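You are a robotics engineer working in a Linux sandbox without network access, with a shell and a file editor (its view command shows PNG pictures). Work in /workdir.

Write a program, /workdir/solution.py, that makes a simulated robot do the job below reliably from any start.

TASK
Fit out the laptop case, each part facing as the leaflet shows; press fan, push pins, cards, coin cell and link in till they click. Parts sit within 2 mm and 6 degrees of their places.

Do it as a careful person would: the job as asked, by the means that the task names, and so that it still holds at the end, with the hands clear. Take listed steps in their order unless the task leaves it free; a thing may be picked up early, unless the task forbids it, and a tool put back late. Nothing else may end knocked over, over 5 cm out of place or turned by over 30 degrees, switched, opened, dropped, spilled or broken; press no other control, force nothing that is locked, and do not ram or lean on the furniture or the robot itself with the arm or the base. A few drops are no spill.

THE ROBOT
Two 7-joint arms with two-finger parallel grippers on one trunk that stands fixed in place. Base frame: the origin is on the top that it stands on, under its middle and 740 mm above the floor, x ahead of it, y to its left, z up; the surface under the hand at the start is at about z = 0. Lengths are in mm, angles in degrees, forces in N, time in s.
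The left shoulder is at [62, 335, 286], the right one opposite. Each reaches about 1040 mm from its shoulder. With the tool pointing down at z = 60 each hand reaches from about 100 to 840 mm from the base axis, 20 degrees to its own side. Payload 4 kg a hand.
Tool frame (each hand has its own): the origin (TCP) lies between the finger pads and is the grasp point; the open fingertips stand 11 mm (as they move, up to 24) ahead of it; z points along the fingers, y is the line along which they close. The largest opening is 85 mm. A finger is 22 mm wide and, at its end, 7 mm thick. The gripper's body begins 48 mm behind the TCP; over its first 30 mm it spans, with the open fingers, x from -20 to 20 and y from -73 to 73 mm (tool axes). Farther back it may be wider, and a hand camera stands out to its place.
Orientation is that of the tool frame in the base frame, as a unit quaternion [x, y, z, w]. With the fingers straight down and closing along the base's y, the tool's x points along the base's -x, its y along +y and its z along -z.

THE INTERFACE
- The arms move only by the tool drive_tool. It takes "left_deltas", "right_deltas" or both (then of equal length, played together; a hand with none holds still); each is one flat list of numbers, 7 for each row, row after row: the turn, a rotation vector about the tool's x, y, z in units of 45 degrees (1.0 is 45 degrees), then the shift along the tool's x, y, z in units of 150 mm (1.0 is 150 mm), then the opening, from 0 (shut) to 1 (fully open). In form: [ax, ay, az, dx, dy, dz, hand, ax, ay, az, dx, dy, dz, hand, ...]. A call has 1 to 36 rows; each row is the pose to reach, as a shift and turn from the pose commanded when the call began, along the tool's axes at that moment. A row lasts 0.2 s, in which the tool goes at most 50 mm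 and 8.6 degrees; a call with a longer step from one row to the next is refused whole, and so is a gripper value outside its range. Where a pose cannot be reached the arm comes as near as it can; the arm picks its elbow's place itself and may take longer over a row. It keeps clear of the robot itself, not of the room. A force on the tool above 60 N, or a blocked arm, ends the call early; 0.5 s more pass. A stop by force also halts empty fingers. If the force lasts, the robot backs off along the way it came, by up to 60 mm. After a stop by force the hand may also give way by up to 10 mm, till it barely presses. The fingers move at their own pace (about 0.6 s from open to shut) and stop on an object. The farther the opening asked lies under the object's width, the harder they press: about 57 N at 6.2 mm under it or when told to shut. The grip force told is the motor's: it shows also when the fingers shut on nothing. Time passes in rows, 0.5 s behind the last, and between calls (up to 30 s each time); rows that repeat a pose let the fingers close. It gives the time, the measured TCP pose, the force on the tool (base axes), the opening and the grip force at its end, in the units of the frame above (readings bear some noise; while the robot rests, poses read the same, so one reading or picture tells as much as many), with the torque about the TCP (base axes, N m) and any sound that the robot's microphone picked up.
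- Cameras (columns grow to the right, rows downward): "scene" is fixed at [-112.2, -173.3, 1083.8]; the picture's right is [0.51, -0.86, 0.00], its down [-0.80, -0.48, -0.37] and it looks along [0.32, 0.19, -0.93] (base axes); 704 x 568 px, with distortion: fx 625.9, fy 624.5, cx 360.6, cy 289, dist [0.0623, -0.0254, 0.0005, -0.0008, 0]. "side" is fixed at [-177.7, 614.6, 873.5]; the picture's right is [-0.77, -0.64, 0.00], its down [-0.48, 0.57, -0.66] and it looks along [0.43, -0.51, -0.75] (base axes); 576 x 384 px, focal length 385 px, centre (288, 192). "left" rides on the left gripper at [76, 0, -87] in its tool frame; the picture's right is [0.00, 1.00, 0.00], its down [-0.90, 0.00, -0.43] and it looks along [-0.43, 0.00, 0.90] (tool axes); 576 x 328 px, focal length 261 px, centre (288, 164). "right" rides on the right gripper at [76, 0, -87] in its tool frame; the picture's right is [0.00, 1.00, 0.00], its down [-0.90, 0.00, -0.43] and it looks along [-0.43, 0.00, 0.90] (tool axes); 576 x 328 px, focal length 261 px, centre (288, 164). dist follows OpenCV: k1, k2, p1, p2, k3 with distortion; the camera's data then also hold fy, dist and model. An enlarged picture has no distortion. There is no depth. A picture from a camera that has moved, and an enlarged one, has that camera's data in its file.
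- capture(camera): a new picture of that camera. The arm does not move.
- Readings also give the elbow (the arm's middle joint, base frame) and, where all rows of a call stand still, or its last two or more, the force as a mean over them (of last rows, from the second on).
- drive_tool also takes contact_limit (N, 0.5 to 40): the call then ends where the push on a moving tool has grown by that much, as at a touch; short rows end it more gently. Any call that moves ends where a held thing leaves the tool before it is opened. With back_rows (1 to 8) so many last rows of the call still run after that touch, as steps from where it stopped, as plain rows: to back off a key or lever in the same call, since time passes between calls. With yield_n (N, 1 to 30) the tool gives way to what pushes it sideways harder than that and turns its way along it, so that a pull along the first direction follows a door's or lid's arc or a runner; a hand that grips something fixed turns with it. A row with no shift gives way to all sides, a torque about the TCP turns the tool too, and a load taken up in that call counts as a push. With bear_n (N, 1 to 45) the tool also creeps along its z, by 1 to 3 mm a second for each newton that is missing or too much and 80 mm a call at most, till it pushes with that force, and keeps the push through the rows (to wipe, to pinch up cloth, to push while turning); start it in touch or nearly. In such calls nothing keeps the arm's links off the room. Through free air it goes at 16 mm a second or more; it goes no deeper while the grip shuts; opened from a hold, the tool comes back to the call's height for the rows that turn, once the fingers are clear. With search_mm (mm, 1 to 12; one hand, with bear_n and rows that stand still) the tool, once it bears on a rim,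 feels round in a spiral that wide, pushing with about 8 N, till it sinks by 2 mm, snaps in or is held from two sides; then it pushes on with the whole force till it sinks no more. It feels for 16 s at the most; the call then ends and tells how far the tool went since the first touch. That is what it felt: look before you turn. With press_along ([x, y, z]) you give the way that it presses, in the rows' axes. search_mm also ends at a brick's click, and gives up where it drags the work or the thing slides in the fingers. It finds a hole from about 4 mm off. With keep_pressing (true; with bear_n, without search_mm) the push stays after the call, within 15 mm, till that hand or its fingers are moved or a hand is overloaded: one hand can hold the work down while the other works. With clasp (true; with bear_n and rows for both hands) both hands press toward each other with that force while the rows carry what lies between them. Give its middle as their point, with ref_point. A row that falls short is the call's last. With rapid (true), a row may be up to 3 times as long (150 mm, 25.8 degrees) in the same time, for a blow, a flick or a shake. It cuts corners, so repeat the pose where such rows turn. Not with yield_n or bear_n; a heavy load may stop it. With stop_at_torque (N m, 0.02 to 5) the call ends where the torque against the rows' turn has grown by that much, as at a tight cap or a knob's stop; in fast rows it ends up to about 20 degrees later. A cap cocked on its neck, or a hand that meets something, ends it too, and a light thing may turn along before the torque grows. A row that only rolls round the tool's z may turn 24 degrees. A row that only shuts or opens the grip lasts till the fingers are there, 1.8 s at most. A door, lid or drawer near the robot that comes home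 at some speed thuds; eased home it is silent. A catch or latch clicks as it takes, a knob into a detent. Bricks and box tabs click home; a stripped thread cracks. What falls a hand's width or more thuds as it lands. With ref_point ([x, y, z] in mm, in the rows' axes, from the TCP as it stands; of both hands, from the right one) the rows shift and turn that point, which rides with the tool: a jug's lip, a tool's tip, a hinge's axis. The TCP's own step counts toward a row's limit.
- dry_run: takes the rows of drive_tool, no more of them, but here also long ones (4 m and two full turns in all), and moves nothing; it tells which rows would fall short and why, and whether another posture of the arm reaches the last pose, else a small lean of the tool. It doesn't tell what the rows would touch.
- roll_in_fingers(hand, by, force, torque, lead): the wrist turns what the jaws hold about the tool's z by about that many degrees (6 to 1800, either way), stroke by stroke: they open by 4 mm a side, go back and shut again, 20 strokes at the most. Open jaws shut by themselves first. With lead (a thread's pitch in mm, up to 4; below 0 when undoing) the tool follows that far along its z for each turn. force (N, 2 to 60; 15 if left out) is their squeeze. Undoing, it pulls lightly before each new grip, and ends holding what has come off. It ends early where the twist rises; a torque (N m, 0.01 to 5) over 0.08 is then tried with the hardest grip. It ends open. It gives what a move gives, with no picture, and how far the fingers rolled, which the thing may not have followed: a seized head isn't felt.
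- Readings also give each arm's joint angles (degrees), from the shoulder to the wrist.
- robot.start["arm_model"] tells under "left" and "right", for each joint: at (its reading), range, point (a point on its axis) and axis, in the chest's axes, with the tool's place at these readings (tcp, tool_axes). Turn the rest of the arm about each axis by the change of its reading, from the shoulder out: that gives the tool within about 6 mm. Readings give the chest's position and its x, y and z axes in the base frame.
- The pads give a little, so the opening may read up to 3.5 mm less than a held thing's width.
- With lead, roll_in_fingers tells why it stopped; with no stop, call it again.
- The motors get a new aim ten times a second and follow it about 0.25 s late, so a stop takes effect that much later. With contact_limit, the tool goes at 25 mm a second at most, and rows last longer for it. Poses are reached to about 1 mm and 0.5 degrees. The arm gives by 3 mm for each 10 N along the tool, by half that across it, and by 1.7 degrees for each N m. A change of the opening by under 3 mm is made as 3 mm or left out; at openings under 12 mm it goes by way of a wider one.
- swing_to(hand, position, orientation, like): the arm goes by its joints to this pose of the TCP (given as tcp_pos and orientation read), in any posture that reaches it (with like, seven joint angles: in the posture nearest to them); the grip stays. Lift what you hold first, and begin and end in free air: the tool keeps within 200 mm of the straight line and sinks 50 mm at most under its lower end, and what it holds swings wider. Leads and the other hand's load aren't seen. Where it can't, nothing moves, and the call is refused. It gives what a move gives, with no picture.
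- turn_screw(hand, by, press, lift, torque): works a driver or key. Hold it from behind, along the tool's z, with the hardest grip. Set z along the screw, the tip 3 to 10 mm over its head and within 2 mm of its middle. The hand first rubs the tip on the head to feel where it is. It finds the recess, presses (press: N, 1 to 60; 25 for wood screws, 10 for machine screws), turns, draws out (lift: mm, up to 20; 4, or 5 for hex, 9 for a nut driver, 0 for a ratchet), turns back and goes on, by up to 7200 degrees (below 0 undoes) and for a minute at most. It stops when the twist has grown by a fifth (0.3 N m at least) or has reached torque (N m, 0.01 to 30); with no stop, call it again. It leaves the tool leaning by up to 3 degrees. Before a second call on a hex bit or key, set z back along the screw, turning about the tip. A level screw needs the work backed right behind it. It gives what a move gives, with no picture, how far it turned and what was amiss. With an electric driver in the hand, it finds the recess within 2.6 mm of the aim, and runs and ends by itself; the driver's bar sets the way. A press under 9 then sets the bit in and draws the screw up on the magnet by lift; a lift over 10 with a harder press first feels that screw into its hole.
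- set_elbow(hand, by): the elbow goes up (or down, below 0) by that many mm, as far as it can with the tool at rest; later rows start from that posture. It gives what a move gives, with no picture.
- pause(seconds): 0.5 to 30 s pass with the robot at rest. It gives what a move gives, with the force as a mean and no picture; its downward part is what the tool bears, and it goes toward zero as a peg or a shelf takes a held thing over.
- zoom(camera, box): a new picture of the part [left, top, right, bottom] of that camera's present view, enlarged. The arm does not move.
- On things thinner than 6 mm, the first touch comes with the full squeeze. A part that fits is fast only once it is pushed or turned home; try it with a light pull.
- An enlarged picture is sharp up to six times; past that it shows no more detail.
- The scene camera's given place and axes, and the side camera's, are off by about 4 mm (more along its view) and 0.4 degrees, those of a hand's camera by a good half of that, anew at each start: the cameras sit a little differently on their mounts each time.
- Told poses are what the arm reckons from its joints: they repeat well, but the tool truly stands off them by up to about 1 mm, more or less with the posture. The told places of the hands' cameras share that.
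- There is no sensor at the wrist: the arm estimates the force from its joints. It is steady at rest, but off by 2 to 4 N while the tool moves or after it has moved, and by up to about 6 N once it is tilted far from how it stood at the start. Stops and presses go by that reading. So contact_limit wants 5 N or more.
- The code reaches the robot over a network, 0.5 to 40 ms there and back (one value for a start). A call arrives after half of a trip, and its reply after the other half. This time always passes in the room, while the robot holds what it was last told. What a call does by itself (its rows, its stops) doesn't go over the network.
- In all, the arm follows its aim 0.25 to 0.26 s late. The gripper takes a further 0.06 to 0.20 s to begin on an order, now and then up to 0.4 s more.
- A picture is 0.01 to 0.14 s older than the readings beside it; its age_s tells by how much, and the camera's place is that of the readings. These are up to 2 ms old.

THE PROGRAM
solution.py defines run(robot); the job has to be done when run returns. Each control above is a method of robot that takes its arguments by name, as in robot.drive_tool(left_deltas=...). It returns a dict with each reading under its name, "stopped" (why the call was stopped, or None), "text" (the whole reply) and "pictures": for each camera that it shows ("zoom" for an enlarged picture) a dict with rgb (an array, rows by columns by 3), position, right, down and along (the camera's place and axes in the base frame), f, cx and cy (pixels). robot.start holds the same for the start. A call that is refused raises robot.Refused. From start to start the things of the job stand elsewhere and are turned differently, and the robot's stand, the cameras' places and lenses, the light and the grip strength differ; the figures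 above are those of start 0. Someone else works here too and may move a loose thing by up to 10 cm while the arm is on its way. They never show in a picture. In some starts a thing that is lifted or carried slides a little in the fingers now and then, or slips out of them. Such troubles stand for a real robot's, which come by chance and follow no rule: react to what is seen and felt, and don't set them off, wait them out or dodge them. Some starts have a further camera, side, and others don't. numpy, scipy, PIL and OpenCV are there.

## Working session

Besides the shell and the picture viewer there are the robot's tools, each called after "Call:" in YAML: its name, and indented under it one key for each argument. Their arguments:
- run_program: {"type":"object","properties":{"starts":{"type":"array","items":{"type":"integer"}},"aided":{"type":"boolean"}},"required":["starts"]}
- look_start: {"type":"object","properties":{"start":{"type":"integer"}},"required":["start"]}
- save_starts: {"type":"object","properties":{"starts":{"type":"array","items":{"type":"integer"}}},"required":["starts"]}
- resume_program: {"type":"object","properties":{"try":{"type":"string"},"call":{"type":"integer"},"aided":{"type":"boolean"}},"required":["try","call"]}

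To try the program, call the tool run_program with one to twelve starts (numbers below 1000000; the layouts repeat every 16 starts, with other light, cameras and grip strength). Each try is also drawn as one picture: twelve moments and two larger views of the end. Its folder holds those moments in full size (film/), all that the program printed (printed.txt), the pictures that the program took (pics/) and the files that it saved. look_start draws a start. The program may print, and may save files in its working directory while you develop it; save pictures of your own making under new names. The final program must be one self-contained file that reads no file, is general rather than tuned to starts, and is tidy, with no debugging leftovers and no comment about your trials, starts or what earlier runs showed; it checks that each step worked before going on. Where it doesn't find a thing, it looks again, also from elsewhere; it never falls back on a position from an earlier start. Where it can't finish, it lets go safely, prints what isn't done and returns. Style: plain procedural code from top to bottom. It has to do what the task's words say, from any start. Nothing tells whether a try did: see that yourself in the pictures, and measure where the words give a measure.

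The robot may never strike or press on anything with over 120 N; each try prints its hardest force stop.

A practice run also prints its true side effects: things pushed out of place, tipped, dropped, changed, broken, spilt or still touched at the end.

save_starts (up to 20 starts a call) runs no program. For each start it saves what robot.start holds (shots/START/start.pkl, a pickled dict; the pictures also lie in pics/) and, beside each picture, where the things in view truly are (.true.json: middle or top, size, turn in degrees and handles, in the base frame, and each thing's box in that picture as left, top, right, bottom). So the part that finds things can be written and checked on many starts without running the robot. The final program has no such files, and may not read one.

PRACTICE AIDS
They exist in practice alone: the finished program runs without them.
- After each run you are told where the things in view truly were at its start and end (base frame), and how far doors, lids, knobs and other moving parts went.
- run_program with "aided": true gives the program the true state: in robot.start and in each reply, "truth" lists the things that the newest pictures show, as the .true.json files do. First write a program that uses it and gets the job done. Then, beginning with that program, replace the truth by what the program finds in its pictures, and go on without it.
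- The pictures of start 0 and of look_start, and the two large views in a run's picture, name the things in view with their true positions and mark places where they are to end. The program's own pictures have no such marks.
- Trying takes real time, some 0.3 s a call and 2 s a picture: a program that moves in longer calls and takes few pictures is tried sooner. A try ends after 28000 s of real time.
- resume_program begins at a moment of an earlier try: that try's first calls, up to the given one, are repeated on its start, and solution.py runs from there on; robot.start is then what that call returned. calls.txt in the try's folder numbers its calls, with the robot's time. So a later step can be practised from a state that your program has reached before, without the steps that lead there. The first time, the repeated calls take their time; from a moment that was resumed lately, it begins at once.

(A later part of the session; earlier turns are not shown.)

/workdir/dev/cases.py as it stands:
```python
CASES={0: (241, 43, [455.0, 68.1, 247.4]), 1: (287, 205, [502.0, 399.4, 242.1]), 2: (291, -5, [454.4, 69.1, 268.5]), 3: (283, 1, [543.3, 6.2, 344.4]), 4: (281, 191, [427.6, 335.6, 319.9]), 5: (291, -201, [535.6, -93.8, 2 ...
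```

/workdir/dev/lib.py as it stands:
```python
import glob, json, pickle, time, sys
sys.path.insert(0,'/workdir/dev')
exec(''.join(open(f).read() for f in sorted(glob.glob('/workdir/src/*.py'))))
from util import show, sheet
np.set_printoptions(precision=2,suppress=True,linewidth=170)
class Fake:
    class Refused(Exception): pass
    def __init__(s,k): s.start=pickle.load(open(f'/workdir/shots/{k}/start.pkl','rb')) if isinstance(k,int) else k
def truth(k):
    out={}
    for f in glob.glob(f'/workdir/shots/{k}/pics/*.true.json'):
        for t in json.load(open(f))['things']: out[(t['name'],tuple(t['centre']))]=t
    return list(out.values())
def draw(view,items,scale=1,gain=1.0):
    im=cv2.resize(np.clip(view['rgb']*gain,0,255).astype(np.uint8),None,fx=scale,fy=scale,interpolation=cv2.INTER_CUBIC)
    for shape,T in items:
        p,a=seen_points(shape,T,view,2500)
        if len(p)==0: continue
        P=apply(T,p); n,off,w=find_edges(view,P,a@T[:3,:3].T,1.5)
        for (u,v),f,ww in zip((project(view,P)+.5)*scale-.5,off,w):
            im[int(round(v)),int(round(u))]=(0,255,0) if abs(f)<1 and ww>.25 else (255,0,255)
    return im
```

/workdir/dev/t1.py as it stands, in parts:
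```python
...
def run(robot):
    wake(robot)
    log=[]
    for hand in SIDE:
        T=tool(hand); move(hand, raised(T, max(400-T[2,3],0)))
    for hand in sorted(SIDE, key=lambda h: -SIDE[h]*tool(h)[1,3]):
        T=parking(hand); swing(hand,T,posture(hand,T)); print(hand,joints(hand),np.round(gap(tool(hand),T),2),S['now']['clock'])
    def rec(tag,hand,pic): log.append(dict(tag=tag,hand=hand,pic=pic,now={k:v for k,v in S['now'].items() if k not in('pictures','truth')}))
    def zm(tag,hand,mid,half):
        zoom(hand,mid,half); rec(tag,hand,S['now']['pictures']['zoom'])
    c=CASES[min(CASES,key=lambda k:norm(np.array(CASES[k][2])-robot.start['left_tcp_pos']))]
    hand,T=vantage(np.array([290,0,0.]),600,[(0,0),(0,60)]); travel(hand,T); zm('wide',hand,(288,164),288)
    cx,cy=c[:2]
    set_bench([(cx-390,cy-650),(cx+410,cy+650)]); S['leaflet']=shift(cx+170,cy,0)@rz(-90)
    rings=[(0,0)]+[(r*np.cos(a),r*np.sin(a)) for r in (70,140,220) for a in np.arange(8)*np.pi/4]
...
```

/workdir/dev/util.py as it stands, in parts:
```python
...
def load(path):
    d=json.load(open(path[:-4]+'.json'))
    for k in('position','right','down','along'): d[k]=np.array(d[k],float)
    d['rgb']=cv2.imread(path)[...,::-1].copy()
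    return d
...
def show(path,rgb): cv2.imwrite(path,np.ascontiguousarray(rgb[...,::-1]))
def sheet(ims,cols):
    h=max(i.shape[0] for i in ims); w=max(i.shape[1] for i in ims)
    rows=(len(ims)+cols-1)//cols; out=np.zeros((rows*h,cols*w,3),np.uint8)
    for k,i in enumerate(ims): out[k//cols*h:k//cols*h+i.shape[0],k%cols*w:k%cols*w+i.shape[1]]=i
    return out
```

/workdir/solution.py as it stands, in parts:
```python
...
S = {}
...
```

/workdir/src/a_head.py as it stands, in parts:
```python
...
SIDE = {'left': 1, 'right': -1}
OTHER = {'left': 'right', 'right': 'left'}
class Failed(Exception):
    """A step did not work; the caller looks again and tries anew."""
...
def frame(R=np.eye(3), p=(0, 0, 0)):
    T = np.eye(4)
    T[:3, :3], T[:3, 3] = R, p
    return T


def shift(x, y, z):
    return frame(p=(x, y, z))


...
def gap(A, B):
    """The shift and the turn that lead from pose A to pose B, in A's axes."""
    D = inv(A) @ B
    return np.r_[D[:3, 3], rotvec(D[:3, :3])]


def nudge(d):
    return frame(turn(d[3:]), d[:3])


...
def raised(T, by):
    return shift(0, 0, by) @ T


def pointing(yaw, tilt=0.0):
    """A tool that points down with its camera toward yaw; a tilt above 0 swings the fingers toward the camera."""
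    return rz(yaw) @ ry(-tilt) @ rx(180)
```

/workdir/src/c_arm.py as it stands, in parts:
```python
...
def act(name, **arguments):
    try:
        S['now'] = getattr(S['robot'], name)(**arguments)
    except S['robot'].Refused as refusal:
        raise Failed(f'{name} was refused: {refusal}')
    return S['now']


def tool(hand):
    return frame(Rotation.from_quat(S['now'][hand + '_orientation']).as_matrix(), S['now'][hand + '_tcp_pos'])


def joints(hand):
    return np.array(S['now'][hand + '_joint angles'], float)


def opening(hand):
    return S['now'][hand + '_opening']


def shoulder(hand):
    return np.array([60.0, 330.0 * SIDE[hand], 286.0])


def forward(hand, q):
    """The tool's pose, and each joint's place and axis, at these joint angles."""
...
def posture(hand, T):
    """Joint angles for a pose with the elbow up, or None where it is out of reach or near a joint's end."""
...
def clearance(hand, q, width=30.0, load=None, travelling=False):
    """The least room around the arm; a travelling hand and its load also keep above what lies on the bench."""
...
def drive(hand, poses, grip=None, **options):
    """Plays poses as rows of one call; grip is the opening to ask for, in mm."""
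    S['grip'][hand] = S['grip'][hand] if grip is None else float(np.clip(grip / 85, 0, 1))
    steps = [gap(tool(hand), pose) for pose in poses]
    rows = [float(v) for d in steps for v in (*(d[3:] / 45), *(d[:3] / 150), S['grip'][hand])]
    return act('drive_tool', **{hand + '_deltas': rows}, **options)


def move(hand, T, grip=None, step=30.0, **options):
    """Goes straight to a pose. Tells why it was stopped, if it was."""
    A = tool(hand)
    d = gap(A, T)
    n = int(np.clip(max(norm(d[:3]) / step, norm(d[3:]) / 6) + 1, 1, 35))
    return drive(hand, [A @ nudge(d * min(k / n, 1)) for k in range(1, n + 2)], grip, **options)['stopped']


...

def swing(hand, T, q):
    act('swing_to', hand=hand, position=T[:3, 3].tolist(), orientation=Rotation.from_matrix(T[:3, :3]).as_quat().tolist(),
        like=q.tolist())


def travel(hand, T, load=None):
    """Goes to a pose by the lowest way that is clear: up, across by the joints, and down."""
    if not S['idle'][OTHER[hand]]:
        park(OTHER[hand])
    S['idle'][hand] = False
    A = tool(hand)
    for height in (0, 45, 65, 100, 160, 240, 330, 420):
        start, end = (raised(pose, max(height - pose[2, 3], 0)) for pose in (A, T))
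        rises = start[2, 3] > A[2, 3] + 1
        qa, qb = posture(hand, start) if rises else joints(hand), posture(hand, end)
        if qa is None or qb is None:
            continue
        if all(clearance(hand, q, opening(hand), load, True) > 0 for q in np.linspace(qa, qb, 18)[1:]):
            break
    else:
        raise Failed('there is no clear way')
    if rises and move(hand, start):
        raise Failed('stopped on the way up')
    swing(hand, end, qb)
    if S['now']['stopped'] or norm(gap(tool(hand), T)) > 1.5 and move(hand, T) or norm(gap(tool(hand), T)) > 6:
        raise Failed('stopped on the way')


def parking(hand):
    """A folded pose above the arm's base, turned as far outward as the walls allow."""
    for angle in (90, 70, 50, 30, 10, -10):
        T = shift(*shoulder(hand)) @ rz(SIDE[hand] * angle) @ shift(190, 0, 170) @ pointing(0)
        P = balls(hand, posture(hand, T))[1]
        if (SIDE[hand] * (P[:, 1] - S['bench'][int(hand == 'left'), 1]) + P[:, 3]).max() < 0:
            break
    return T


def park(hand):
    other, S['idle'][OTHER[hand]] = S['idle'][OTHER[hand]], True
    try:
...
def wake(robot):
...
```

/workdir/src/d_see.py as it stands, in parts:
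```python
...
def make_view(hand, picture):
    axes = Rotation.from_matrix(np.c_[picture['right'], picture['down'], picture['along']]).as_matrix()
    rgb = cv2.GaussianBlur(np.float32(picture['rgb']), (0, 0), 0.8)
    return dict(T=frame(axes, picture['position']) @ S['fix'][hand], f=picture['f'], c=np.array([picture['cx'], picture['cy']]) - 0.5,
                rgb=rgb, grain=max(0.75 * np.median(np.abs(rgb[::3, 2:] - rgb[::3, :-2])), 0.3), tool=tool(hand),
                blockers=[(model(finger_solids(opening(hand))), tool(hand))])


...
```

Call:
run_program:
  starts: [0,5]
  aided: true

```text
start 0: the program crashed; ended at 23 s after 6 calls; force stops 0; side effects: none; picture: runs/008_start0/film.png
truly, at the start (base frame, mm): blue touchpad board middle [419.0, -238.0, 15.0], turned -88.0 degrees; long battery pack middle [410.0, 402.0, 16.0], turned -92.0 degrees; laptop speaker middle [218.0, 501.0, 18.0], turned -92.0 degrees; lid hinge middle [240.0, 350.0, 18.0], turned -92.0 degrees; laptop speaker middle [216.0, 445.0, 18.0], turned -92.0 degrees; lid hinge middle [186.0, 352.0, 18.0], turned -92.0 degrees; copper heat sink middle [6.0, 153.0, 6.0], turned 76.0 degrees; green port board middle [400.0, -373.0, 17.0], turned -88.0 degrees; cooling fan middle [319.0, 329.0, 18.0], turned -92.0 degrees; push pin middle [391.0, -96.0, 6.0], turned 44.0 degrees; push pin middle [380.0, -427.0, 6.0], turned -64.0 degrees; green memory module middle [349.0, -232.0, 15.0], turned -88.0 degrees; green memory module middle [285.0, -234.0, 15.0], turned 92.0 degrees; red storage card middle [224.0, -242.0, 15.0], turned -88.0 degrees; coin cell middle [304.0, -390.0, 15.0], turned -88.0 degrees; radio card middle [302.0, -328.0, 15.0],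 turned -88.0 degrees
truly, at the end (base frame, mm): blue touchpad board middle [419.0, -238.0, 15.0], turned -88.0 degrees; long battery pack middle [410.0, 402.0, 16.0], turned -92.0 degrees; laptop speaker middle [218.0, 501.0, 18.0], turned -92.0 degrees; lid hinge middle [240.0, 350.0, 18.0], turned -92.0 degrees; laptop speaker middle [216.0, 445.0, 18.0], turned -92.0 degrees; lid hinge middle [186.0, 352.0, 18.0], turned -92.0 degrees; copper heat sink middle [6.0, 153.0, 6.0], turned 76.0 degrees; green port board middle [400.0, -373.0, 17.0], turned -88.0 degrees; cooling fan middle [319.0, 329.0, 18.0], turned -92.0 degrees; push pin middle [391.0, -96.0, 6.0], turned 44.0 degrees; push pin middle [380.0, -427.0, 6.0], turned -64.0 degrees; green memory module middle [349.0, -232.0, 15.0], turned -88.0 degrees; green memory module middle [285.0, -234.0, 15.0], turned 92.0 degrees; red storage card middle [224.0, -242.0, 15.0], turned -88.0 degrees; coin cell middle [304.0, -390.0, 15.0], turned -88.0 degrees; radio card middle [302.0, -328.0, 15.0], turned -88.0 degrees
right [ 8.700e+00 -1.590e+01 -7.000e-01  9.210e+01 -1.000e-01  1.038e+02
  7.000e-01] [0.08 0.22 0.1  0.11 0.01 0.1 ] 11.2
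left [  9.  -16.   -0.6  92.2   0.  103.6   0.6] [ 0.02 -0.52 -0.3  -0.13 -0.22 -0.21] 18.9
Traceback (most recent call last):
  File "solution.py", line 621, in run
    hand,T=vantage(np.array([290,0,0.]),600,[(0,0),(0,60)]); travel(hand,T); zm('wide',hand,(288,164),288)
                                                                             ~~^^^^^^^^^^^^^^^^^^^^^^^^^^^
  File "solution.py", line 619, in zm
    zoom(hand,mid,half); rec(tag,hand,S['now']['pictures']['zoom'])
    ~~~~^^^^^^^^^^^^^^^
  File "solution.py", line 505, in zoom
    return make_view(hand, act('zoom', camera=hand, box=box_)['pictures']['zoom'])
  File "solution.py", line 497, in make_view
    rgb=rgb, grain=max(0.75 * np.median(np.abs(rgb[::3, 2:] - rgb[::3, :-2])), 0.3), tool=tool(hand),
                                                                                          ~~~~^^^^^^
  File "solution.py", line 307, in tool
    return frame(Rotation.from_quat(S['now'][hand + '_orientation']).as_matrix(), S['now'][hand + '_tcp_pos'])
                                    ~~~~~~~~^^^^^^^^^^^^^^^^^^^^^^^
KeyError: 'left_orientation'

start 5: the program crashed; ended at 21 s after 6 calls; force stops 0; side effects: none; picture: runs/008_start5/film.png
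truly, at the start (base frame, mm): blue touchpad board middle [346.0, -514.0, 15.0], turned -91.0 degrees; long battery pack middle [342.0, 146.0, 16.0], turned -92.0 degrees; laptop speaker middle [149.0, 244.0, 18.0], turned -92.0 degrees; lid hinge middle [172.0, 93.0, 18.0], turned -92.0 degrees; laptop speaker middle [148.0, 188.0, 18.0], turned -92.0 degrees; lid hinge middle [118.0, 95.0, 18.0], turned -92.0 degrees; copper heat sink middle [256.0, 193.0, 16.0], turned -92.0 degrees; green port board middle [322.0, -648.0, 17.0], turned -91.0 degrees; cooling fan middle [252.0, 73.0, 18.0], turned -92.0 degrees; push pin middle [532.0, -433.0, 6.0], turned 109.0 degrees; push pin middle [490.0, -386.0, 6.0], turned 110.0 degrees; green memory module middle [277.0, -506.0, 15.0], turned -91.0 degrees; green memory module middle [213.0, -505.0, 15.0], turned 89.0 degrees; red storage card middle [151.0, -510.0, 15.0], turned -91.0 degrees; coin cell middle [225.0, -661.0, 15.0], turned -91.0 degrees; radio card middle [226.0, -599.0, 15.0], turned -91.0 degrees
truly, at the end (base frame, mm): blue touchpad board middle [346.0, -514.0, 15.0], turned -91.0 degrees; long battery pack middle [342.0, 146.0, 16.0], turned -92.0 degrees; laptop speaker middle [149.0, 244.0, 18.0], turned -92.0 degrees; lid hinge middle [172.0, 93.0, 18.0], turned -92.0 degrees; laptop speaker middle [148.0, 188.0, 18.0], turned -92.0 degrees; lid hinge middle [118.0, 95.0, 18.0], turned -92.0 degrees; copper heat sink middle [256.0, 193.0, 16.0], turned -92.0 degrees; green port board middle [322.0, -648.0, 17.0], turned -91.0 degrees; cooling fan middle [252.0, 73.0, 18.0], turned -92.0 degrees; push pin middle [532.0, -433.0, 6.0], turned 109.0 degrees; push pin middle [490.0, -386.0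, 6.0], turned 110.0 degrees; green memory module middle [277.0, -506.0, 15.0], turned -91.0 degrees; green memory module middle [213.0, -505.0, 15.0], turned 89.0 degrees; red storage card middle [151.0, -510.0, 15.0], turned -91.0 degrees; coin cell middle [225.0, -661.0, 15.0], turned -91.0 degrees; radio card middle [226.0, -599.0, 15.0], turned -91.0 degrees
right [  8.9 -15.9  -0.4  92.   -0.2 103.8   0.7] [-0.09  0.6  -0.   -0.11 -0.01 -0.02] 8.9
left [ 9.400e+00 -1.590e+01  1.000e-01  9.210e+01 -1.000e-01  1.038e+02
  7.000e-01] [ 0.36  0.23 -0.1   0.23 -0.02 -0.1 ] 16.6
Traceback (most recent call last):
  File "solution.py", line 621, in run
    hand,T=vantage(np.array([290,0,0.]),600,[(0,0),(0,60)]); travel(hand,T); zm('wide',hand,(288,164),288)
                                                                             ~~^^^^^^^^^^^^^^^^^^^^^^^^^^^
  File "solution.py", line 619, in zm
    zoom(hand,mid,half); rec(tag,hand,S['now']['pictures']['zoom'])
    ~~~~^^^^^^^^^^^^^^^
  File "solution.py", line 505, in zoom
    return make_view(hand, act('zoom', camera=hand, box=box_)['pictures']['zoom'])
  File "solution.py", line 497, in make_view
    rgb=rgb, grain=max(0.75 * np.median(np.abs(rgb[::3, 2:] - rgb[::3, :-2])), 0.3), tool=tool(hand),
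                                                                                          ~~~~^^^^^^
  File "solution.py", line 307, in tool
    return frame(Rotation.from_quat(S['now'][hand + '_orientation']).as_matrix(), S['now'][hand + '_tcp_pos'])
                                    ~~~~~~~~^^^^^^^^^^^^^^^^^^^^^^^
KeyError: 'left_orientation'
```

```bash
cd /workdir; python3 - <<'E'
s=open('src/c_arm.py').read()
s=s.replace("S['now'] = getattr(S['robot'], name)(**arguments)","S['now'] = {**S['now'], **getattr(S['robot'], name)(**arguments)}")
open('src/c_arm.py','w').write(s)
E
cat src/*.py dev/cases.py dev/t1.py > solution.py
```

```text
(no output)
```

Call:
run_program:
  starts: [4,5]
  aided: true

```text
start 4: the program crashed; ended at 67 s after 27 calls; force stops 0; side effects: none; picture: runs/009_start4/film.png
truly, at the start (base frame, mm): blue touchpad board middle [412.0, -126.0, 15.0], turned -95.0 degrees; long battery pack middle [328.0, 546.0, 16.0], turned -103.0 degrees; laptop speaker middle [158.0, 680.0, 18.0], turned -103.0 degrees; lid hinge middle [151.0, 528.0, 18.0], turned -103.0 degrees; laptop speaker middle [145.0, 625.0, 18.0], turned -103.0 degrees; lid hinge middle [98.0, 540.0, 18.0], turned -103.0 degrees; copper heat sink middle [270.0, 637.0, 15.0], turned -105.0 degrees; green port board middle [378.0, -258.0, 17.0], turned -95.0 degrees; cooling fan middle [225.0, 492.0, 18.0], turned -103.0 degrees; push pin middle [156.0, -256.0, 12.0], turned 54.0 degrees; push pin middle [322.0, -194.0, 12.0], turned 116.0 degrees; green memory module middle [344.0, -112.0, 15.0], turned -95.0 degrees; green memory module middle [280.0, -107.0, 15.0], turned 85.0 degrees; red storage card middle [218.0, -108.0, 15.0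], turned -95.0 degrees; coin cell middle [281.0, -264.0, 15.0], turned -95.0 degrees; radio card middle [286.0, -202.0, 15.0], turned -95.0 degrees
truly, at the end (base frame, mm): blue touchpad board middle [412.0, -126.0, 15.0], turned -95.0 degrees; long battery pack middle [328.0, 546.0, 16.0], turned -103.0 degrees; laptop speaker middle [158.0, 680.0, 18.0], turned -103.0 degrees; lid hinge middle [151.0, 528.0, 18.0], turned -103.0 degrees; laptop speaker middle [145.0, 625.0, 18.0], turned -103.0 degrees; lid hinge middle [98.0, 540.0, 18.0], turned -103.0 degrees; copper heat sink middle [270.0, 637.0, 15.0], turned -105.0 degrees; green port board middle [378.0, -258.0, 17.0], turned -95.0 degrees; cooling fan middle [225.0, 492.0, 18.0], turned -103.0 degrees; push pin middle [156.0, -256.0, 12.0], turned 54.0 degrees; push pin middle [322.0, -194.0, 12.0], turned 116.0 degrees; green memory module middle [344.0, -112.0, 15.0], turned -95.0 degrees; green memory module middle [280.0, -107.0, 15.0], turned 85.0 degrees; red storage card middle [218.0, -108.0, 15.0], turned -95.0 degrees; coin cell middle [281.0, -264.0, 15.0], turned -95.0 degrees; radio card middle [286.0, -202.0, 15.0], turned -95.0 degrees
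left [  9.2 -15.8  -0.3  92.1   0.  103.8   0.7] [-0.11  0.42 -0.1  -0.1   0.12 -0.1 ] 11.1
right [  9.  -15.9  -0.2  92.1  -0.2 103.8   0.8] [-0.03 -0.3  -0.1  -0.11 -0.01 -0.02] 18.5
Traceback (most recent call last):
  File "solution.py", line 633, in run
    travel(hand,T); zm(('over',p),hand,(288,100),165)
    ~~~~~~^^^^^^^^
  File "solution.py", line 433, in travel
    raise Failed('there is no clear way')
<run_path>.Failed: there is no clear way

start 5: the program crashed; ended at 46 s after 15 calls; force stops 0; side effects: none; picture: runs/009_start5/film.png
truly, at the start (base frame, mm): blue touchpad board middle [346.0, -514.0, 15.0], turned -91.0 degrees; long battery pack middle [342.0, 146.0, 16.0], turned -92.0 degrees; laptop speaker middle [149.0, 244.0, 18.0], turned -92.0 degrees; lid hinge middle [172.0, 93.0, 18.0], turned -92.0 degrees; laptop speaker middle [148.0, 188.0, 18.0], turned -92.0 degrees; lid hinge middle [118.0, 95.0, 18.0], turned -92.0 degrees; copper heat sink middle [256.0, 193.0, 16.0], turned -92.0 degrees; green port board middle [322.0, -648.0, 17.0], turned -91.0 degrees; cooling fan middle [252.0, 73.0, 18.0], turned -92.0 degrees; push pin middle [532.0, -433.0, 6.0], turned 109.0 degrees; push pin middle [490.0, -386.0, 6.0], turned 110.0 degrees; green memory module middle [277.0, -506.0, 15.0], turned -91.0 degrees; green memory module middle [213.0, -505.0, 15.0], turned 89.0 degrees; red storage card middle [151.0, -510.0, 15.0], turned -91.0 degrees; coin cell middle [225.0, -661.0, 15.0], turned -91.0 degrees; radio card middle [226.0, -599.0, 15.0], turned -91.0 degrees
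truly, at the end (base frame, mm): blue touchpad board middle [346.0, -514.0, 15.0], turned -91.0 degrees; long battery pack middle [342.0, 146.0, 16.0], turned -92.0 degrees; laptop speaker middle [149.0, 244.0, 18.0], turned -92.0 degrees; lid hinge middle [172.0, 93.0, 18.0], turned -92.0 degrees; laptop speaker middle [148.0, 188.0, 18.0], turned -92.0 degrees; lid hinge middle [118.0, 95.0, 18.0], turned -92.0 degrees; copper heat sink middle [256.0, 193.0, 16.0], turned -92.0 degrees; green port board middle [322.0, -648.0, 17.0], turned -91.0 degrees; cooling fan middle [252.0, 73.0, 18.0], turned -92.0 degrees; push pin middle [532.0, -433.0, 6.0], turned 109.0 degrees; push pin middle [490.0, -386.0, 6.0], turned 110.0 degrees; green memory module middle [277.0, -506.0, 15.0], turned -91.0 degrees; green memory module middle [213.0, -505.0, 15.0], turned 89.0 degrees; red storage card middle [151.0, -510.0, 15.0], turned -91.0 degrees; coin cell middle [225.0, -661.0, 15.0], turned -91.0 degrees; radio card middle [226.0, -599.0, 15.0], turned -91.0 degrees
right [ 9.800e+00 -1.590e+01  0.000e+00  9.220e+01  1.000e-01  1.038e+02
  3.000e-01] [ 0.03 -0.09 -0.3   0.11  0.01 -0.02] 8.9
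left [  9.5 -15.9   0.2  92.1  -0.2 103.8   0.6] [ 0.08  0.39 -0.1   0.23 -0.02  0.02] 16.6
Traceback (most recent call last):
  File "solution.py", line 300, in act
    S['now'] = {**S['now'], **getattr(S['robot'], name)(**arguments)}
                              ~~~~~~~~~~~~~~~~~~~~~~~~~^^^^^^^^^^^^^
Refused: it found no way there; nothing moved

During handling of the above exception, another exception occurred:

Traceback (most recent call last):
  File "solution.py", line 638, in run
    travel(h,T); look(h,apply(shift(cx,cy,12),level(oblong(0,0,240,348),0))); rec('case',h,S['now']['pictures']['zoom'])
    ~~~~~~^^^^^
  File "solution.py", line 436, in travel
    swing(hand, end, qb)
    ~~~~~^^^^^^^^^^^^^^^
  File "solution.py", line 414, in swing
    act('swing_to', hand=hand, position=T[:3, 3].tolist(), orientation=Rotation.from_matrix(T[:3, :3]).as_quat().tolist(),
    ~~~^^^^^^^^^^^^^^^^^^^^^^^^^^^^^^^^^^^^^^^^^^^^^^^^^^^^^^^^^^^^^^^^^^^^^^^^^^^^^^^^^^^^^^^^^^^^^^^^^^^^^^^^^^^^^^^^^^^
  File "solution.py", line 302, in act
    raise Failed(f'{name} was refused: {refusal}')
<run_path>.Failed: swing_to was refused: it found no way there; nothing moved
```

```bash
cd /workdir; python3 - <<'E'
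s=open('src/c_arm.py').read()
a=s.index('def swing('); b=s.index('def parking(')
s=s[:a]+'''def swing(hand, T, q):
    """Goes by the joints, in stretches short enough to be taken as they are."""
    start = joints(hand)
    n = int(np.abs(q - start)[:6].max() / 50) + 1
    for k in range(1, n + 1):
        like = start + (q - start) * k / n
        pose = T if k == n else forward(hand, like)[0]
        act('swing_to', hand=hand, position=pose[:3, 3].tolist(), like=like.tolist(),
            orientation=Rotation.from_matrix(pose[:3, :3]).as_quat().tolist())
        if S['now']['stopped']:
            raise Failed('stopped on the way')


def way(hand, T, load):
    """The lowest clear way to a pose: where to rise to, and the poses and joint angles to swing through."""
    A, home = tool(hand), parking(hand)
    detours = [[]] + [[(via, posture(hand, via))] for via in (shift(*shoulder(hand)) @ shift(230, -130 * SIDE[hand], -70) @ pointing(0), home)]
    for detour in detours:
        for height in (0, 45, 65, 100, 160, 240, 330, 420):
            start, end = (raised(pose, max(height - pose[2, 3], 0)) for pose in (A, T))
            stops = detour + [(end, posture(hand, end))]
            chain = [posture(hand, start) if height > A[2, 3] + 1 else joints(hand)] + [q for _, q in stops]
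            if all(q is not None for q in chain) and all(
                    clearance(hand, q, opening(hand), load, True) > 0
                    for one, other in zip(chain, chain[1:]) for q in np.linspace(one, other, 18)[1:]):
                return start, stops
    raise Failed('there is no clear way')


def travel(hand, T, load=None):
    """Goes to a pose: up, across and down, with the other arm parked."""
    if not S['idle'][OTHER[hand]]:
        park(OTHER[hand])
    S['idle'][hand] = False
    start, stops = way(hand, T, load)
    if start[2, 3] > tool(hand)[2, 3] + 1 and move(hand, start):
        raise Failed('stopped on the way up')
    for pose, q in stops:
        swing(hand, pose, q)
    if norm(gap(tool(hand), T)) > 1.5 and move(hand, T) or norm(gap(tool(hand), T)) > 6:
        raise Failed('stopped on the way down')


'''+s[b:]
open('src/c_arm.py','w').write(s)
E
cat >> dev/lib.py <<'E'
exec(open('/workdir/dev/cases.py').read())
def fake_act(name,**a):
    now=dict(S['now'],stopped=None,text='')
    def put(h,T,q):
        now[h+'_tcp_pos']=T[:3,3].tolist(); now[h+'_orientation']=Rotation.from_matrix(T[:3,:3]).as_quat().tolist(); now[h+'_joint angles']=list(q)
    if name=='swing_to':
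        put(a['hand'],frame(Rotation.from_quat(a['orientation']).as_matrix(),a['position']),a['like']); now['clock']+=1
    if name=='drive_tool':
        h='left' if 'left_deltas' in a else 'right'; r=np.array(a[h+'_deltas'][-7:]); T=tool(h)@nudge(np.r_[r[3:6]*150,r[:3]*45]); q=posture(h,T)
        put(h,T,joints(h) if q is None else q); now[h+'_opening']=r[6]*85
    if name=='zoom': now['pictures']={'zoom':dict(rgb=np.zeros((328,576,3)),right=[1,0,0],down=[0,1,0],along=[0,0,1],position=[0,0,0],f=1,cx=0,cy=0)}
    S['now']=now; return now
E
python3 - <<'E'
import sys,os; sys.path.insert(0,'/workdir/dev')
exec(open('dev/lib.py').read()); act=fake_act
exec(open('dev/t1.py').read()); os.chdir('/tmp')
pr=print
for k in range(16):
    print=lambda *a:None
    t=time.time()
    try: run(Fake(k)); pr(k,'ok',S['now']['clock'],round(time.time()-t,1))
    except Failed as e: pr(k,e, joints('left'),joints('right'))
E
```

```text
0 ok 26.0 0.5
1 ok 27.0 0.5
2 ok 34.0 0.4
3 ok 34.0 0.5
4 ok 31.0 0.5
5 ok 29.0 0.7
6 ok 31.0 0.5
7 ok 31.0 0.5
8 ok 27.0 0.5
9 ok 28.0 0.5
10 ok 31.0 0.6
11 ok 27.0 0.6
12 ok 33.0 0.4
13 ok 26.0 0.6
14 ok 27.0 0.5
15 ok 28.0 0.5
```

```bash
cd /workdir; sed -i "s/ print(hand,joints(hand),np.round(gap(tool(hand),T),2),S\['now'\]\['clock'\])//" dev/t1.py; cat src/*.py dev/cases.py dev/t1.py > solution.py
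```

```text
(no output)
```

Call:
run_program:
  starts: [4,5,0,10,2,3]
  aided: true

```text
start 4: the program ran to its end; ended at 120 s after 57 calls; force stops 0; side effects: none; picture: runs/010_start4/film.png
truly, at the start (base frame, mm): blue touchpad board middle [412.0, -126.0, 15.0], turned -95.0 degrees; long battery pack middle [328.0, 546.0, 16.0], turned -103.0 degrees; laptop speaker middle [158.0, 680.0, 18.0], turned -103.0 degrees; lid hinge middle [151.0, 528.0, 18.0], turned -103.0 degrees; laptop speaker middle [145.0, 625.0, 18.0], turned -103.0 degrees; lid hinge middle [98.0, 540.0, 18.0], turned -103.0 degrees; copper heat sink middle [270.0, 637.0, 15.0], turned -105.0 degrees; green port board middle [378.0, -258.0, 17.0], turned -95.0 degrees; cooling fan middle [225.0, 492.0, 18.0], turned -103.0 degrees; push pin middle [156.0, -256.0, 12.0], turned 54.0 degrees; push pin middle [322.0, -194.0, 12.0], turned 116.0 degrees; green memory module middle [344.0, -112.0, 15.0], turned -95.0 degrees; green memory module middle [280.0, -107.0, 15.0], turned 85.0 degrees; red storage card middle [218.0, -108.0, 15.0], turned -95.0 degrees; coin cell middle [281.0, -264.0, 15.0], turned -95.0 degrees; radio card middle [286.0, -202.0, 15.0], turned -95.0 degrees
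truly, at the end (base frame, mm): blue touchpad board middle [412.0, -126.0, 15.0], turned -95.0 degrees; long battery pack middle [328.0, 546.0, 16.0], turned -103.0 degrees; laptop speaker middle [158.0, 680.0, 18.0], turned -103.0 degrees; lid hinge middle [151.0, 528.0, 18.0], turned -103.0 degrees; laptop speaker middle [145.0, 625.0, 18.0], turned -103.0 degrees; lid hinge middle [98.0, 540.0, 18.0], turned -103.0 degrees; copper heat sink middle [270.0, 637.0, 15.0], turned -105.0 degrees; green port board middle [378.0, -258.0, 17.0], turned -95.0 degrees; cooling fan middle [225.0, 492.0, 18.0], turned -103.0 degrees; push pin middle [156.0, -256.0, 12.0], turned 54.0 degrees; push pin middle [322.0, -194.0, 12.0], turned 116.0 degrees; green memory module middle [344.0, -112.0, 15.0], turned -95.0 degrees; green memory module middle [280.0, -107.0, 15.0], turned 85.0 degrees; red storage card middle [218.0, -108.0, 15.0], turned -95.0 degrees; coin cell middle [281.0, -264.0, 15.0], turned -95.0 degrees; radio card middle [286.0, -202.0, 15.0], turned -95.0 degrees
119.6

start 5: the program crashed; ended at 49 s after 18 calls; force stops 0; side effects: none; picture: runs/010_start5/film.png
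truly, at the start (base frame, mm): blue touchpad board middle [346.0, -514.0, 15.0], turned -91.0 degrees; long battery pack middle [342.0, 146.0, 16.0], turned -92.0 degrees; laptop speaker middle [149.0, 244.0, 18.0], turned -92.0 degrees; lid hinge middle [172.0, 93.0, 18.0], turned -92.0 degrees; laptop speaker middle [148.0, 188.0, 18.0], turned -92.0 degrees; lid hinge middle [118.0, 95.0, 18.0], turned -92.0 degrees; copper heat sink middle [256.0, 193.0, 16.0], turned -92.0 degrees; green port board middle [322.0, -648.0, 17.0], turned -91.0 degrees; cooling fan middle [252.0, 73.0, 18.0], turned -92.0 degrees; push pin middle [532.0, -433.0, 6.0], turned 109.0 degrees; push pin middle [490.0, -386.0, 6.0], turned 110.0 degrees; green memory module middle [277.0, -506.0, 15.0], turned -91.0 degrees; green memory module middle [213.0, -505.0, 15.0], turned 89.0 degrees; red storage card middle [151.0, -510.0, 15.0], turned -91.0 degrees; coin cell middle [225.0, -661.0, 15.0], turned -91.0 degrees; radio card middle [226.0, -599.0, 15.0], turned -91.0 degrees
truly, at the end (base frame, mm): blue touchpad board middle [346.0, -514.0, 15.0], turned -91.0 degrees; long battery pack middle [342.0, 146.0, 16.0], turned -92.0 degrees; laptop speaker middle [149.0, 244.0, 18.0], turned -92.0 degrees; lid hinge middle [172.0, 93.0, 18.0], turned -92.0 degrees; laptop speaker middle [148.0, 188.0, 18.0], turned -92.0 degrees; lid hinge middle [118.0, 95.0, 18.0], turned -92.0 degrees; copper heat sink middle [256.0, 193.0, 16.0], turned -92.0 degrees; green port board middle [322.0, -648.0, 17.0], turned -91.0 degrees; cooling fan middle [252.0, 73.0, 18.0], turned -92.0 degrees; push pin middle [532.0, -433.0, 6.0], turned 109.0 degrees; push pin middle [490.0, -386.0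, 6.0], turned 110.0 degrees; green memory module middle [277.0, -506.0, 15.0], turned -91.0 degrees; green memory module middle [213.0, -505.0, 15.0], turned 89.0 degrees; red storage card middle [151.0, -510.0, 15.0], turned -91.0 degrees; coin cell middle [225.0, -661.0, 15.0], turned -91.0 degrees; radio card middle [226.0, -599.0, 15.0], turned -91.0 degrees
Traceback (most recent call last):
  File "solution.py", line 300, in act
    S['now'] = {**S['now'], **getattr(S['robot'], name)(**arguments)}
                              ~~~~~~~~~~~~~~~~~~~~~~~~~^^^^^^^^^^^^^
Refused: it found no way there; nothing moved

During handling of the above exception, another exception occurred:

Traceback (most recent call last):
  File "solution.py", line 653, in run
    travel(h,T); look(h,apply(shift(cx,cy,12),level(oblong(0,0,240,348),0))); rec('case',h,S['now']['pictures']['zoom'])
    ~~~~~~^^^^^
  File "solution.py", line 451, in travel
    swing(hand, pose, q)
    ~~~~~^^^^^^^^^^^^^^^
  File "solution.py", line 420, in swing
    act('swing_to', hand=hand, position=pose[:3, 3].tolist(), like=like.tolist(),
    ~~~^^^^^^^^^^^^^^^^^^^^^^^^^^^^^^^^^^^^^^^^^^^^^^^^^^^^^^^^^^^^^^^^^^^^^^^^^^
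  File "solution.py", line 302, in act
    raise Failed(f'{name} was refused: {refusal}')
<run_path>.Failed: swing_to was refused: it found no way there; nothing moved

start 0: the program ran to its end; ended at 112 s after 52 calls; force stops 0; side effects: none; picture: runs/010_start0/film.png
truly, at the start (base frame, mm): blue touchpad board middle [419.0, -238.0, 15.0], turned -88.0 degrees; long battery pack middle [410.0, 402.0, 16.0], turned -92.0 degrees; laptop speaker middle [218.0, 501.0, 18.0], turned -92.0 degrees; lid hinge middle [240.0, 350.0, 18.0], turned -92.0 degrees; laptop speaker middle [216.0, 445.0, 18.0], turned -92.0 degrees; lid hinge middle [186.0, 352.0, 18.0], turned -92.0 degrees; copper heat sink middle [6.0, 153.0, 6.0], turned 76.0 degrees; green port board middle [400.0, -373.0, 17.0], turned -88.0 degrees; cooling fan middle [319.0, 329.0, 18.0], turned -92.0 degrees; push pin middle [391.0, -96.0, 6.0], turned 44.0 degrees; push pin middle [380.0, -427.0, 6.0], turned -64.0 degrees; green memory module middle [349.0, -232.0, 15.0], turned -88.0 degrees; green memory module middle [285.0, -234.0, 15.0], turned 92.0 degrees; red storage card middle [224.0, -242.0, 15.0], turned -88.0 degrees; coin cell middle [304.0, -390.0, 15.0], turned -88.0 degrees; radio card middle [302.0, -328.0, 15.0], turned -88.0 degrees
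truly, at the end (base frame, mm): blue touchpad board middle [419.0, -238.0, 15.0], turned -88.0 degrees; long battery pack middle [410.0, 402.0, 16.0], turned -92.0 degrees; laptop speaker middle [218.0, 501.0, 18.0], turned -92.0 degrees; lid hinge middle [240.0, 350.0, 18.0], turned -92.0 degrees; laptop speaker middle [216.0, 445.0, 18.0], turned -92.0 degrees; lid hinge middle [186.0, 352.0, 18.0], turned -92.0 degrees; copper heat sink middle [6.0, 153.0, 6.0], turned 76.0 degrees; green port board middle [400.0, -373.0, 17.0], turned -88.0 degrees; cooling fan middle [319.0, 329.0, 18.0], turned -92.0 degrees; push pin middle [391.0, -96.0, 6.0], turned 44.0 degrees; push pin middle [380.0, -427.0, 6.0], turned -64.0 degrees; green memory module middle [349.0, -232.0, 15.0], turned -88.0 degrees; green memory module middle [285.0, -234.0, 15.0], turned 92.0 degrees; red storage card middle [224.0, -242.0, 15.0], turned -88.0 degrees; radio card middle [302.0, -328.0, 15.0], turned -88.0 degrees; orange link connector middle [243.0, -360.0, 16.0], turned -88.0 degrees
111.6

start 10: the program ran to its end; ended at 124 s after 57 calls; force stops 0; side effects: none; picture: runs/010_start10/film.png
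truly, at the start (base frame, mm): blue touchpad board middle [432.0, -144.0, 15.0], turned -104.0 degrees; long battery pack middle [352.0, 562.0, 16.0], turned -99.0 degrees; laptop speaker middle [173.0, 683.0, 18.0], turned -99.0 degrees; lid hinge middle [177.0, 530.0, 18.0], turned -99.0 degrees; laptop speaker middle [164.0, 628.0, 18.0], turned -99.0 degrees; lid hinge middle [123.0, 539.0, 18.0], turned -99.0 degrees; copper heat sink middle [507.0, 533.0, 6.0], turned 81.0 degrees; green port board middle [377.0, -268.0, 17.0], turned -104.0 degrees; cooling fan middle [253.0, 500.0, 18.0], turned -99.0 degrees; push pin middle [129.0, -221.0, 7.0], turned 133.0 degrees; green memory module middle [368.0, -119.0, 15.0], turned -104.0 degrees; green memory module middle [306.0, -103.0, 15.0], turned 76.0 degrees; red storage card middle [244.0, -93.0, 15.0], turned -104.0 degrees; coin cell middle [280.0, -257.0, 15.0], turned -104.0 degrees; radio card middle [296.0, -197.0, 15.0], turned -104.0 degrees; orange link connector middle [230.0, -211.0, 16.0], turned -104.0 degrees
truly, at the end (base frame, mm): blue touchpad board middle [432.0, -144.0, 15.0], turned -104.0 degrees; long battery pack middle [352.0, 562.0, 16.0], turned -99.0 degrees; laptop speaker middle [173.0, 683.0, 18.0], turned -99.0 degrees; lid hinge middle [177.0, 530.0, 18.0], turned -99.0 degrees; laptop speaker middle [164.0, 628.0, 18.0], turned -99.0 degrees; lid hinge middle [123.0, 539.0, 18.0], turned -99.0 degrees; copper heat sink middle [507.0, 533.0, 6.0], turned 81.0 degrees; green port board middle [377.0, -268.0, 17.0], turned -104.0 degrees; cooling fan middle [253.0, 500.0, 18.0], turned -99.0 degrees; push pin middle [129.0, -221.0, 7.0], turned 133.0 degrees; green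 memory module middle [368.0, -119.0, 15.0], turned -104.0 degrees; green memory module middle [306.0, -103.0, 15.0], turned 76.0 degrees; red storage card middle [244.0, -93.0, 15.0], turned -104.0 degrees; coin cell middle [280.0, -257.0, 15.0], turned -104.0 degrees; radio card middle [296.0, -197.0, 15.0], turned -104.0 degrees; orange link connector middle [230.0, -211.0, 16.0], turned -104.0 degrees
123.8

start 2: the program ran to its end; ended at 115 s after 62 calls; force stops 0; side effects: none; picture: runs/010_start2/film.png
truly, at the start (base frame, mm): blue touchpad board middle [462.0, -292.0, 15.0], turned -90.0 degrees; long battery pack middle [484.0, 363.0, 16.0], turned -89.0 degrees; laptop speaker middle [286.0, 452.0, 18.0], turned -89.0 degrees; lid hinge middle [316.0, 302.0, 18.0], turned -89.0 degrees; laptop speaker middle [287.0, 396.0, 18.0], turned -89.0 degrees; lid hinge middle [262.0, 302.0, 18.0], turned -89.0 degrees; copper heat sink middle [390.0, 467.0, 12.0], turned -85.0 degrees; green port board middle [439.0, -426.0, 17.0], turned -90.0 degrees; cooling fan middle [397.0, 286.0, 18.0], turned -89.0 degrees; push pin middle [553.0, -472.0, 6.0], turned 79.0 degrees; push pin middle [39.0, -162.0, 6.0], turned -133.0 degrees; green memory module middle [393.0, -284.0, 15.0], turned -90.0 degrees; green memory module middle [329.0, -284.0, 15.0], turned 90.0 degrees; red storage card middle [267.0, -290.0, 15.0], turned -90.0 degrees; coin cell middle [343.0, -440.0, 15.0], turned -90.0 degrees; radio card middle [343.0, -378.0, 15.0], turned -90.0 degrees
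truly, at the end (base frame, mm): blue touchpad board middle [462.0, -292.0, 15.0], turned -90.0 degrees; long battery pack middle [484.0, 363.0, 16.0], turned -89.0 degrees; laptop speaker middle [286.0, 452.0, 18.0], turned -89.0 degrees; lid hinge middle [316.0, 302.0, 18.0], turned -89.0 degrees; laptop speaker middle [287.0, 396.0, 18.0], turned -89.0 degrees; lid hinge middle [262.0, 302.0, 18.0], turned -89.0 degrees; copper heat sink middle [390.0, 467.0, 12.0], turned -85.0 degrees; green port board middle [439.0, -426.0, 17.0], turned -90.0 degrees; cooling fan middle [397.0, 286.0, 18.0], turned -89.0 degrees; push pin middle [39.0, -162.0, 6.0], turned -133.0 degrees; green memory module middle [393.0, -284.0, 15.0], turned -90.0 degrees; green memory module middle [329.0, -284.0, 15.0], turned 90.0 degrees; red storage card middle [267.0, -290.0, 15.0], turned -90.0 degrees; coin cell middle [343.0, -440.0, 15.0], turned -90.0 degrees; radio card middle [343.0, -378.0, 15.0], turned -90.0 degrees; orange link connector middle [283.0, -408.0, 16.0], turned -90.0 degrees
114.6

start 3: the program ran to its end; ended at 110 s after 60 calls; force stops 0; side effects: none; picture: runs/010_start3/film.png
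truly, at the start (base frame, mm): blue touchpad board middle [484.0, -294.0, 15.0], turned -87.0 degrees; long battery pack middle [456.0, 366.0, 16.0], turned -91.0 degrees; laptop speaker middle [261.0, 462.0, 18.0], turned -91.0 degrees; lid hinge middle [286.0, 311.0, 18.0], turned -91.0 degrees; laptop speaker middle [260.0, 406.0, 18.0], turned -91.0 degrees; lid hinge middle [232.0, 312.0, 18.0], turned -91.0 degrees; copper heat sink middle [30.0, 149.0, 6.0], turned 99.0 degrees; green port board middle [467.0, -429.0, 17.0], turned -87.0 degrees; cooling fan middle [367.0, 292.0, 18.0], turned -91.0 degrees; push pin middle [438.0, -189.0, 6.0], turned 107.0 degrees; green memory module middle [414.0, -290.0, 15.0], turned -87.0 degrees; green memory module middle [351.0, -293.0, 15.0], turned 93.0 degrees; red storage card middle [289.0, -301.0, 15.0], turned -87.0 degrees; coin cell middle [372.0, -448.0, 15.0], turned -87.0 degrees; radio card middle [369.0, -386.0, 15.0], turned -87.0 degrees; orange link connector middle [310.0, -419.0, 16.0], turned -87.0 degrees
truly, at the end (base frame, mm): blue touchpad board middle [484.0, -294.0, 15.0], turned -87.0 degrees; long battery pack middle [456.0, 366.0, 16.0], turned -91.0 degrees; laptop speaker middle [261.0, 462.0, 18.0], turned -91.0 degrees; lid hinge middle [286.0, 311.0, 18.0], turned -91.0 degrees; laptop speaker middle [260.0, 406.0, 18.0], turned -91.0 degrees; lid hinge middle [232.0, 312.0, 18.0], turned -91.0 degrees; copper heat sink middle [30.0, 149.0, 6.0], turned 99.0 degrees; green port board middle [467.0, -429.0, 17.0], turned -87.0 degrees; cooling fan middle [367.0, 292.0, 18.0], turned -91.0 degrees; push pin middle [438.0, -189.0, 6.0], turned 107.0 degrees; push pin middle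 [271.0, -531.0, 6.0], turned -57.0 degrees; green memory module middle [414.0, -290.0, 15.0], turned -87.0 degrees; green memory module middle [351.0, -293.0, 15.0], turned 93.0 degrees; red storage card middle [289.0, -301.0, 15.0], turned -87.0 degrees; coin cell middle [372.0, -448.0, 15.0], turned -87.0 degrees; radio card middle [369.0, -386.0, 15.0], turned -87.0 degrees
109.4
```

```bash
cd /workdir; cat >> dev/lib.py <<'E'
def logged(run):
    log,start=pickle.load(open(f'/workdir/runs/{run}/log.pkl','rb')); wake(Fake(start)); return log
def view_of(l):
    S['now']=l['now']; return make_view(l['hand'],l['pic'])
E
python3 - <<'E'
import sys,os; sys.path.insert(0,'/workdir/dev')
exec(open('dev/lib.py').read())
L=logged('010_start4')
show('pics/o.png',sheet([l['pic']['rgb'] for l in L],3))
E
```

```text
(no output)
```

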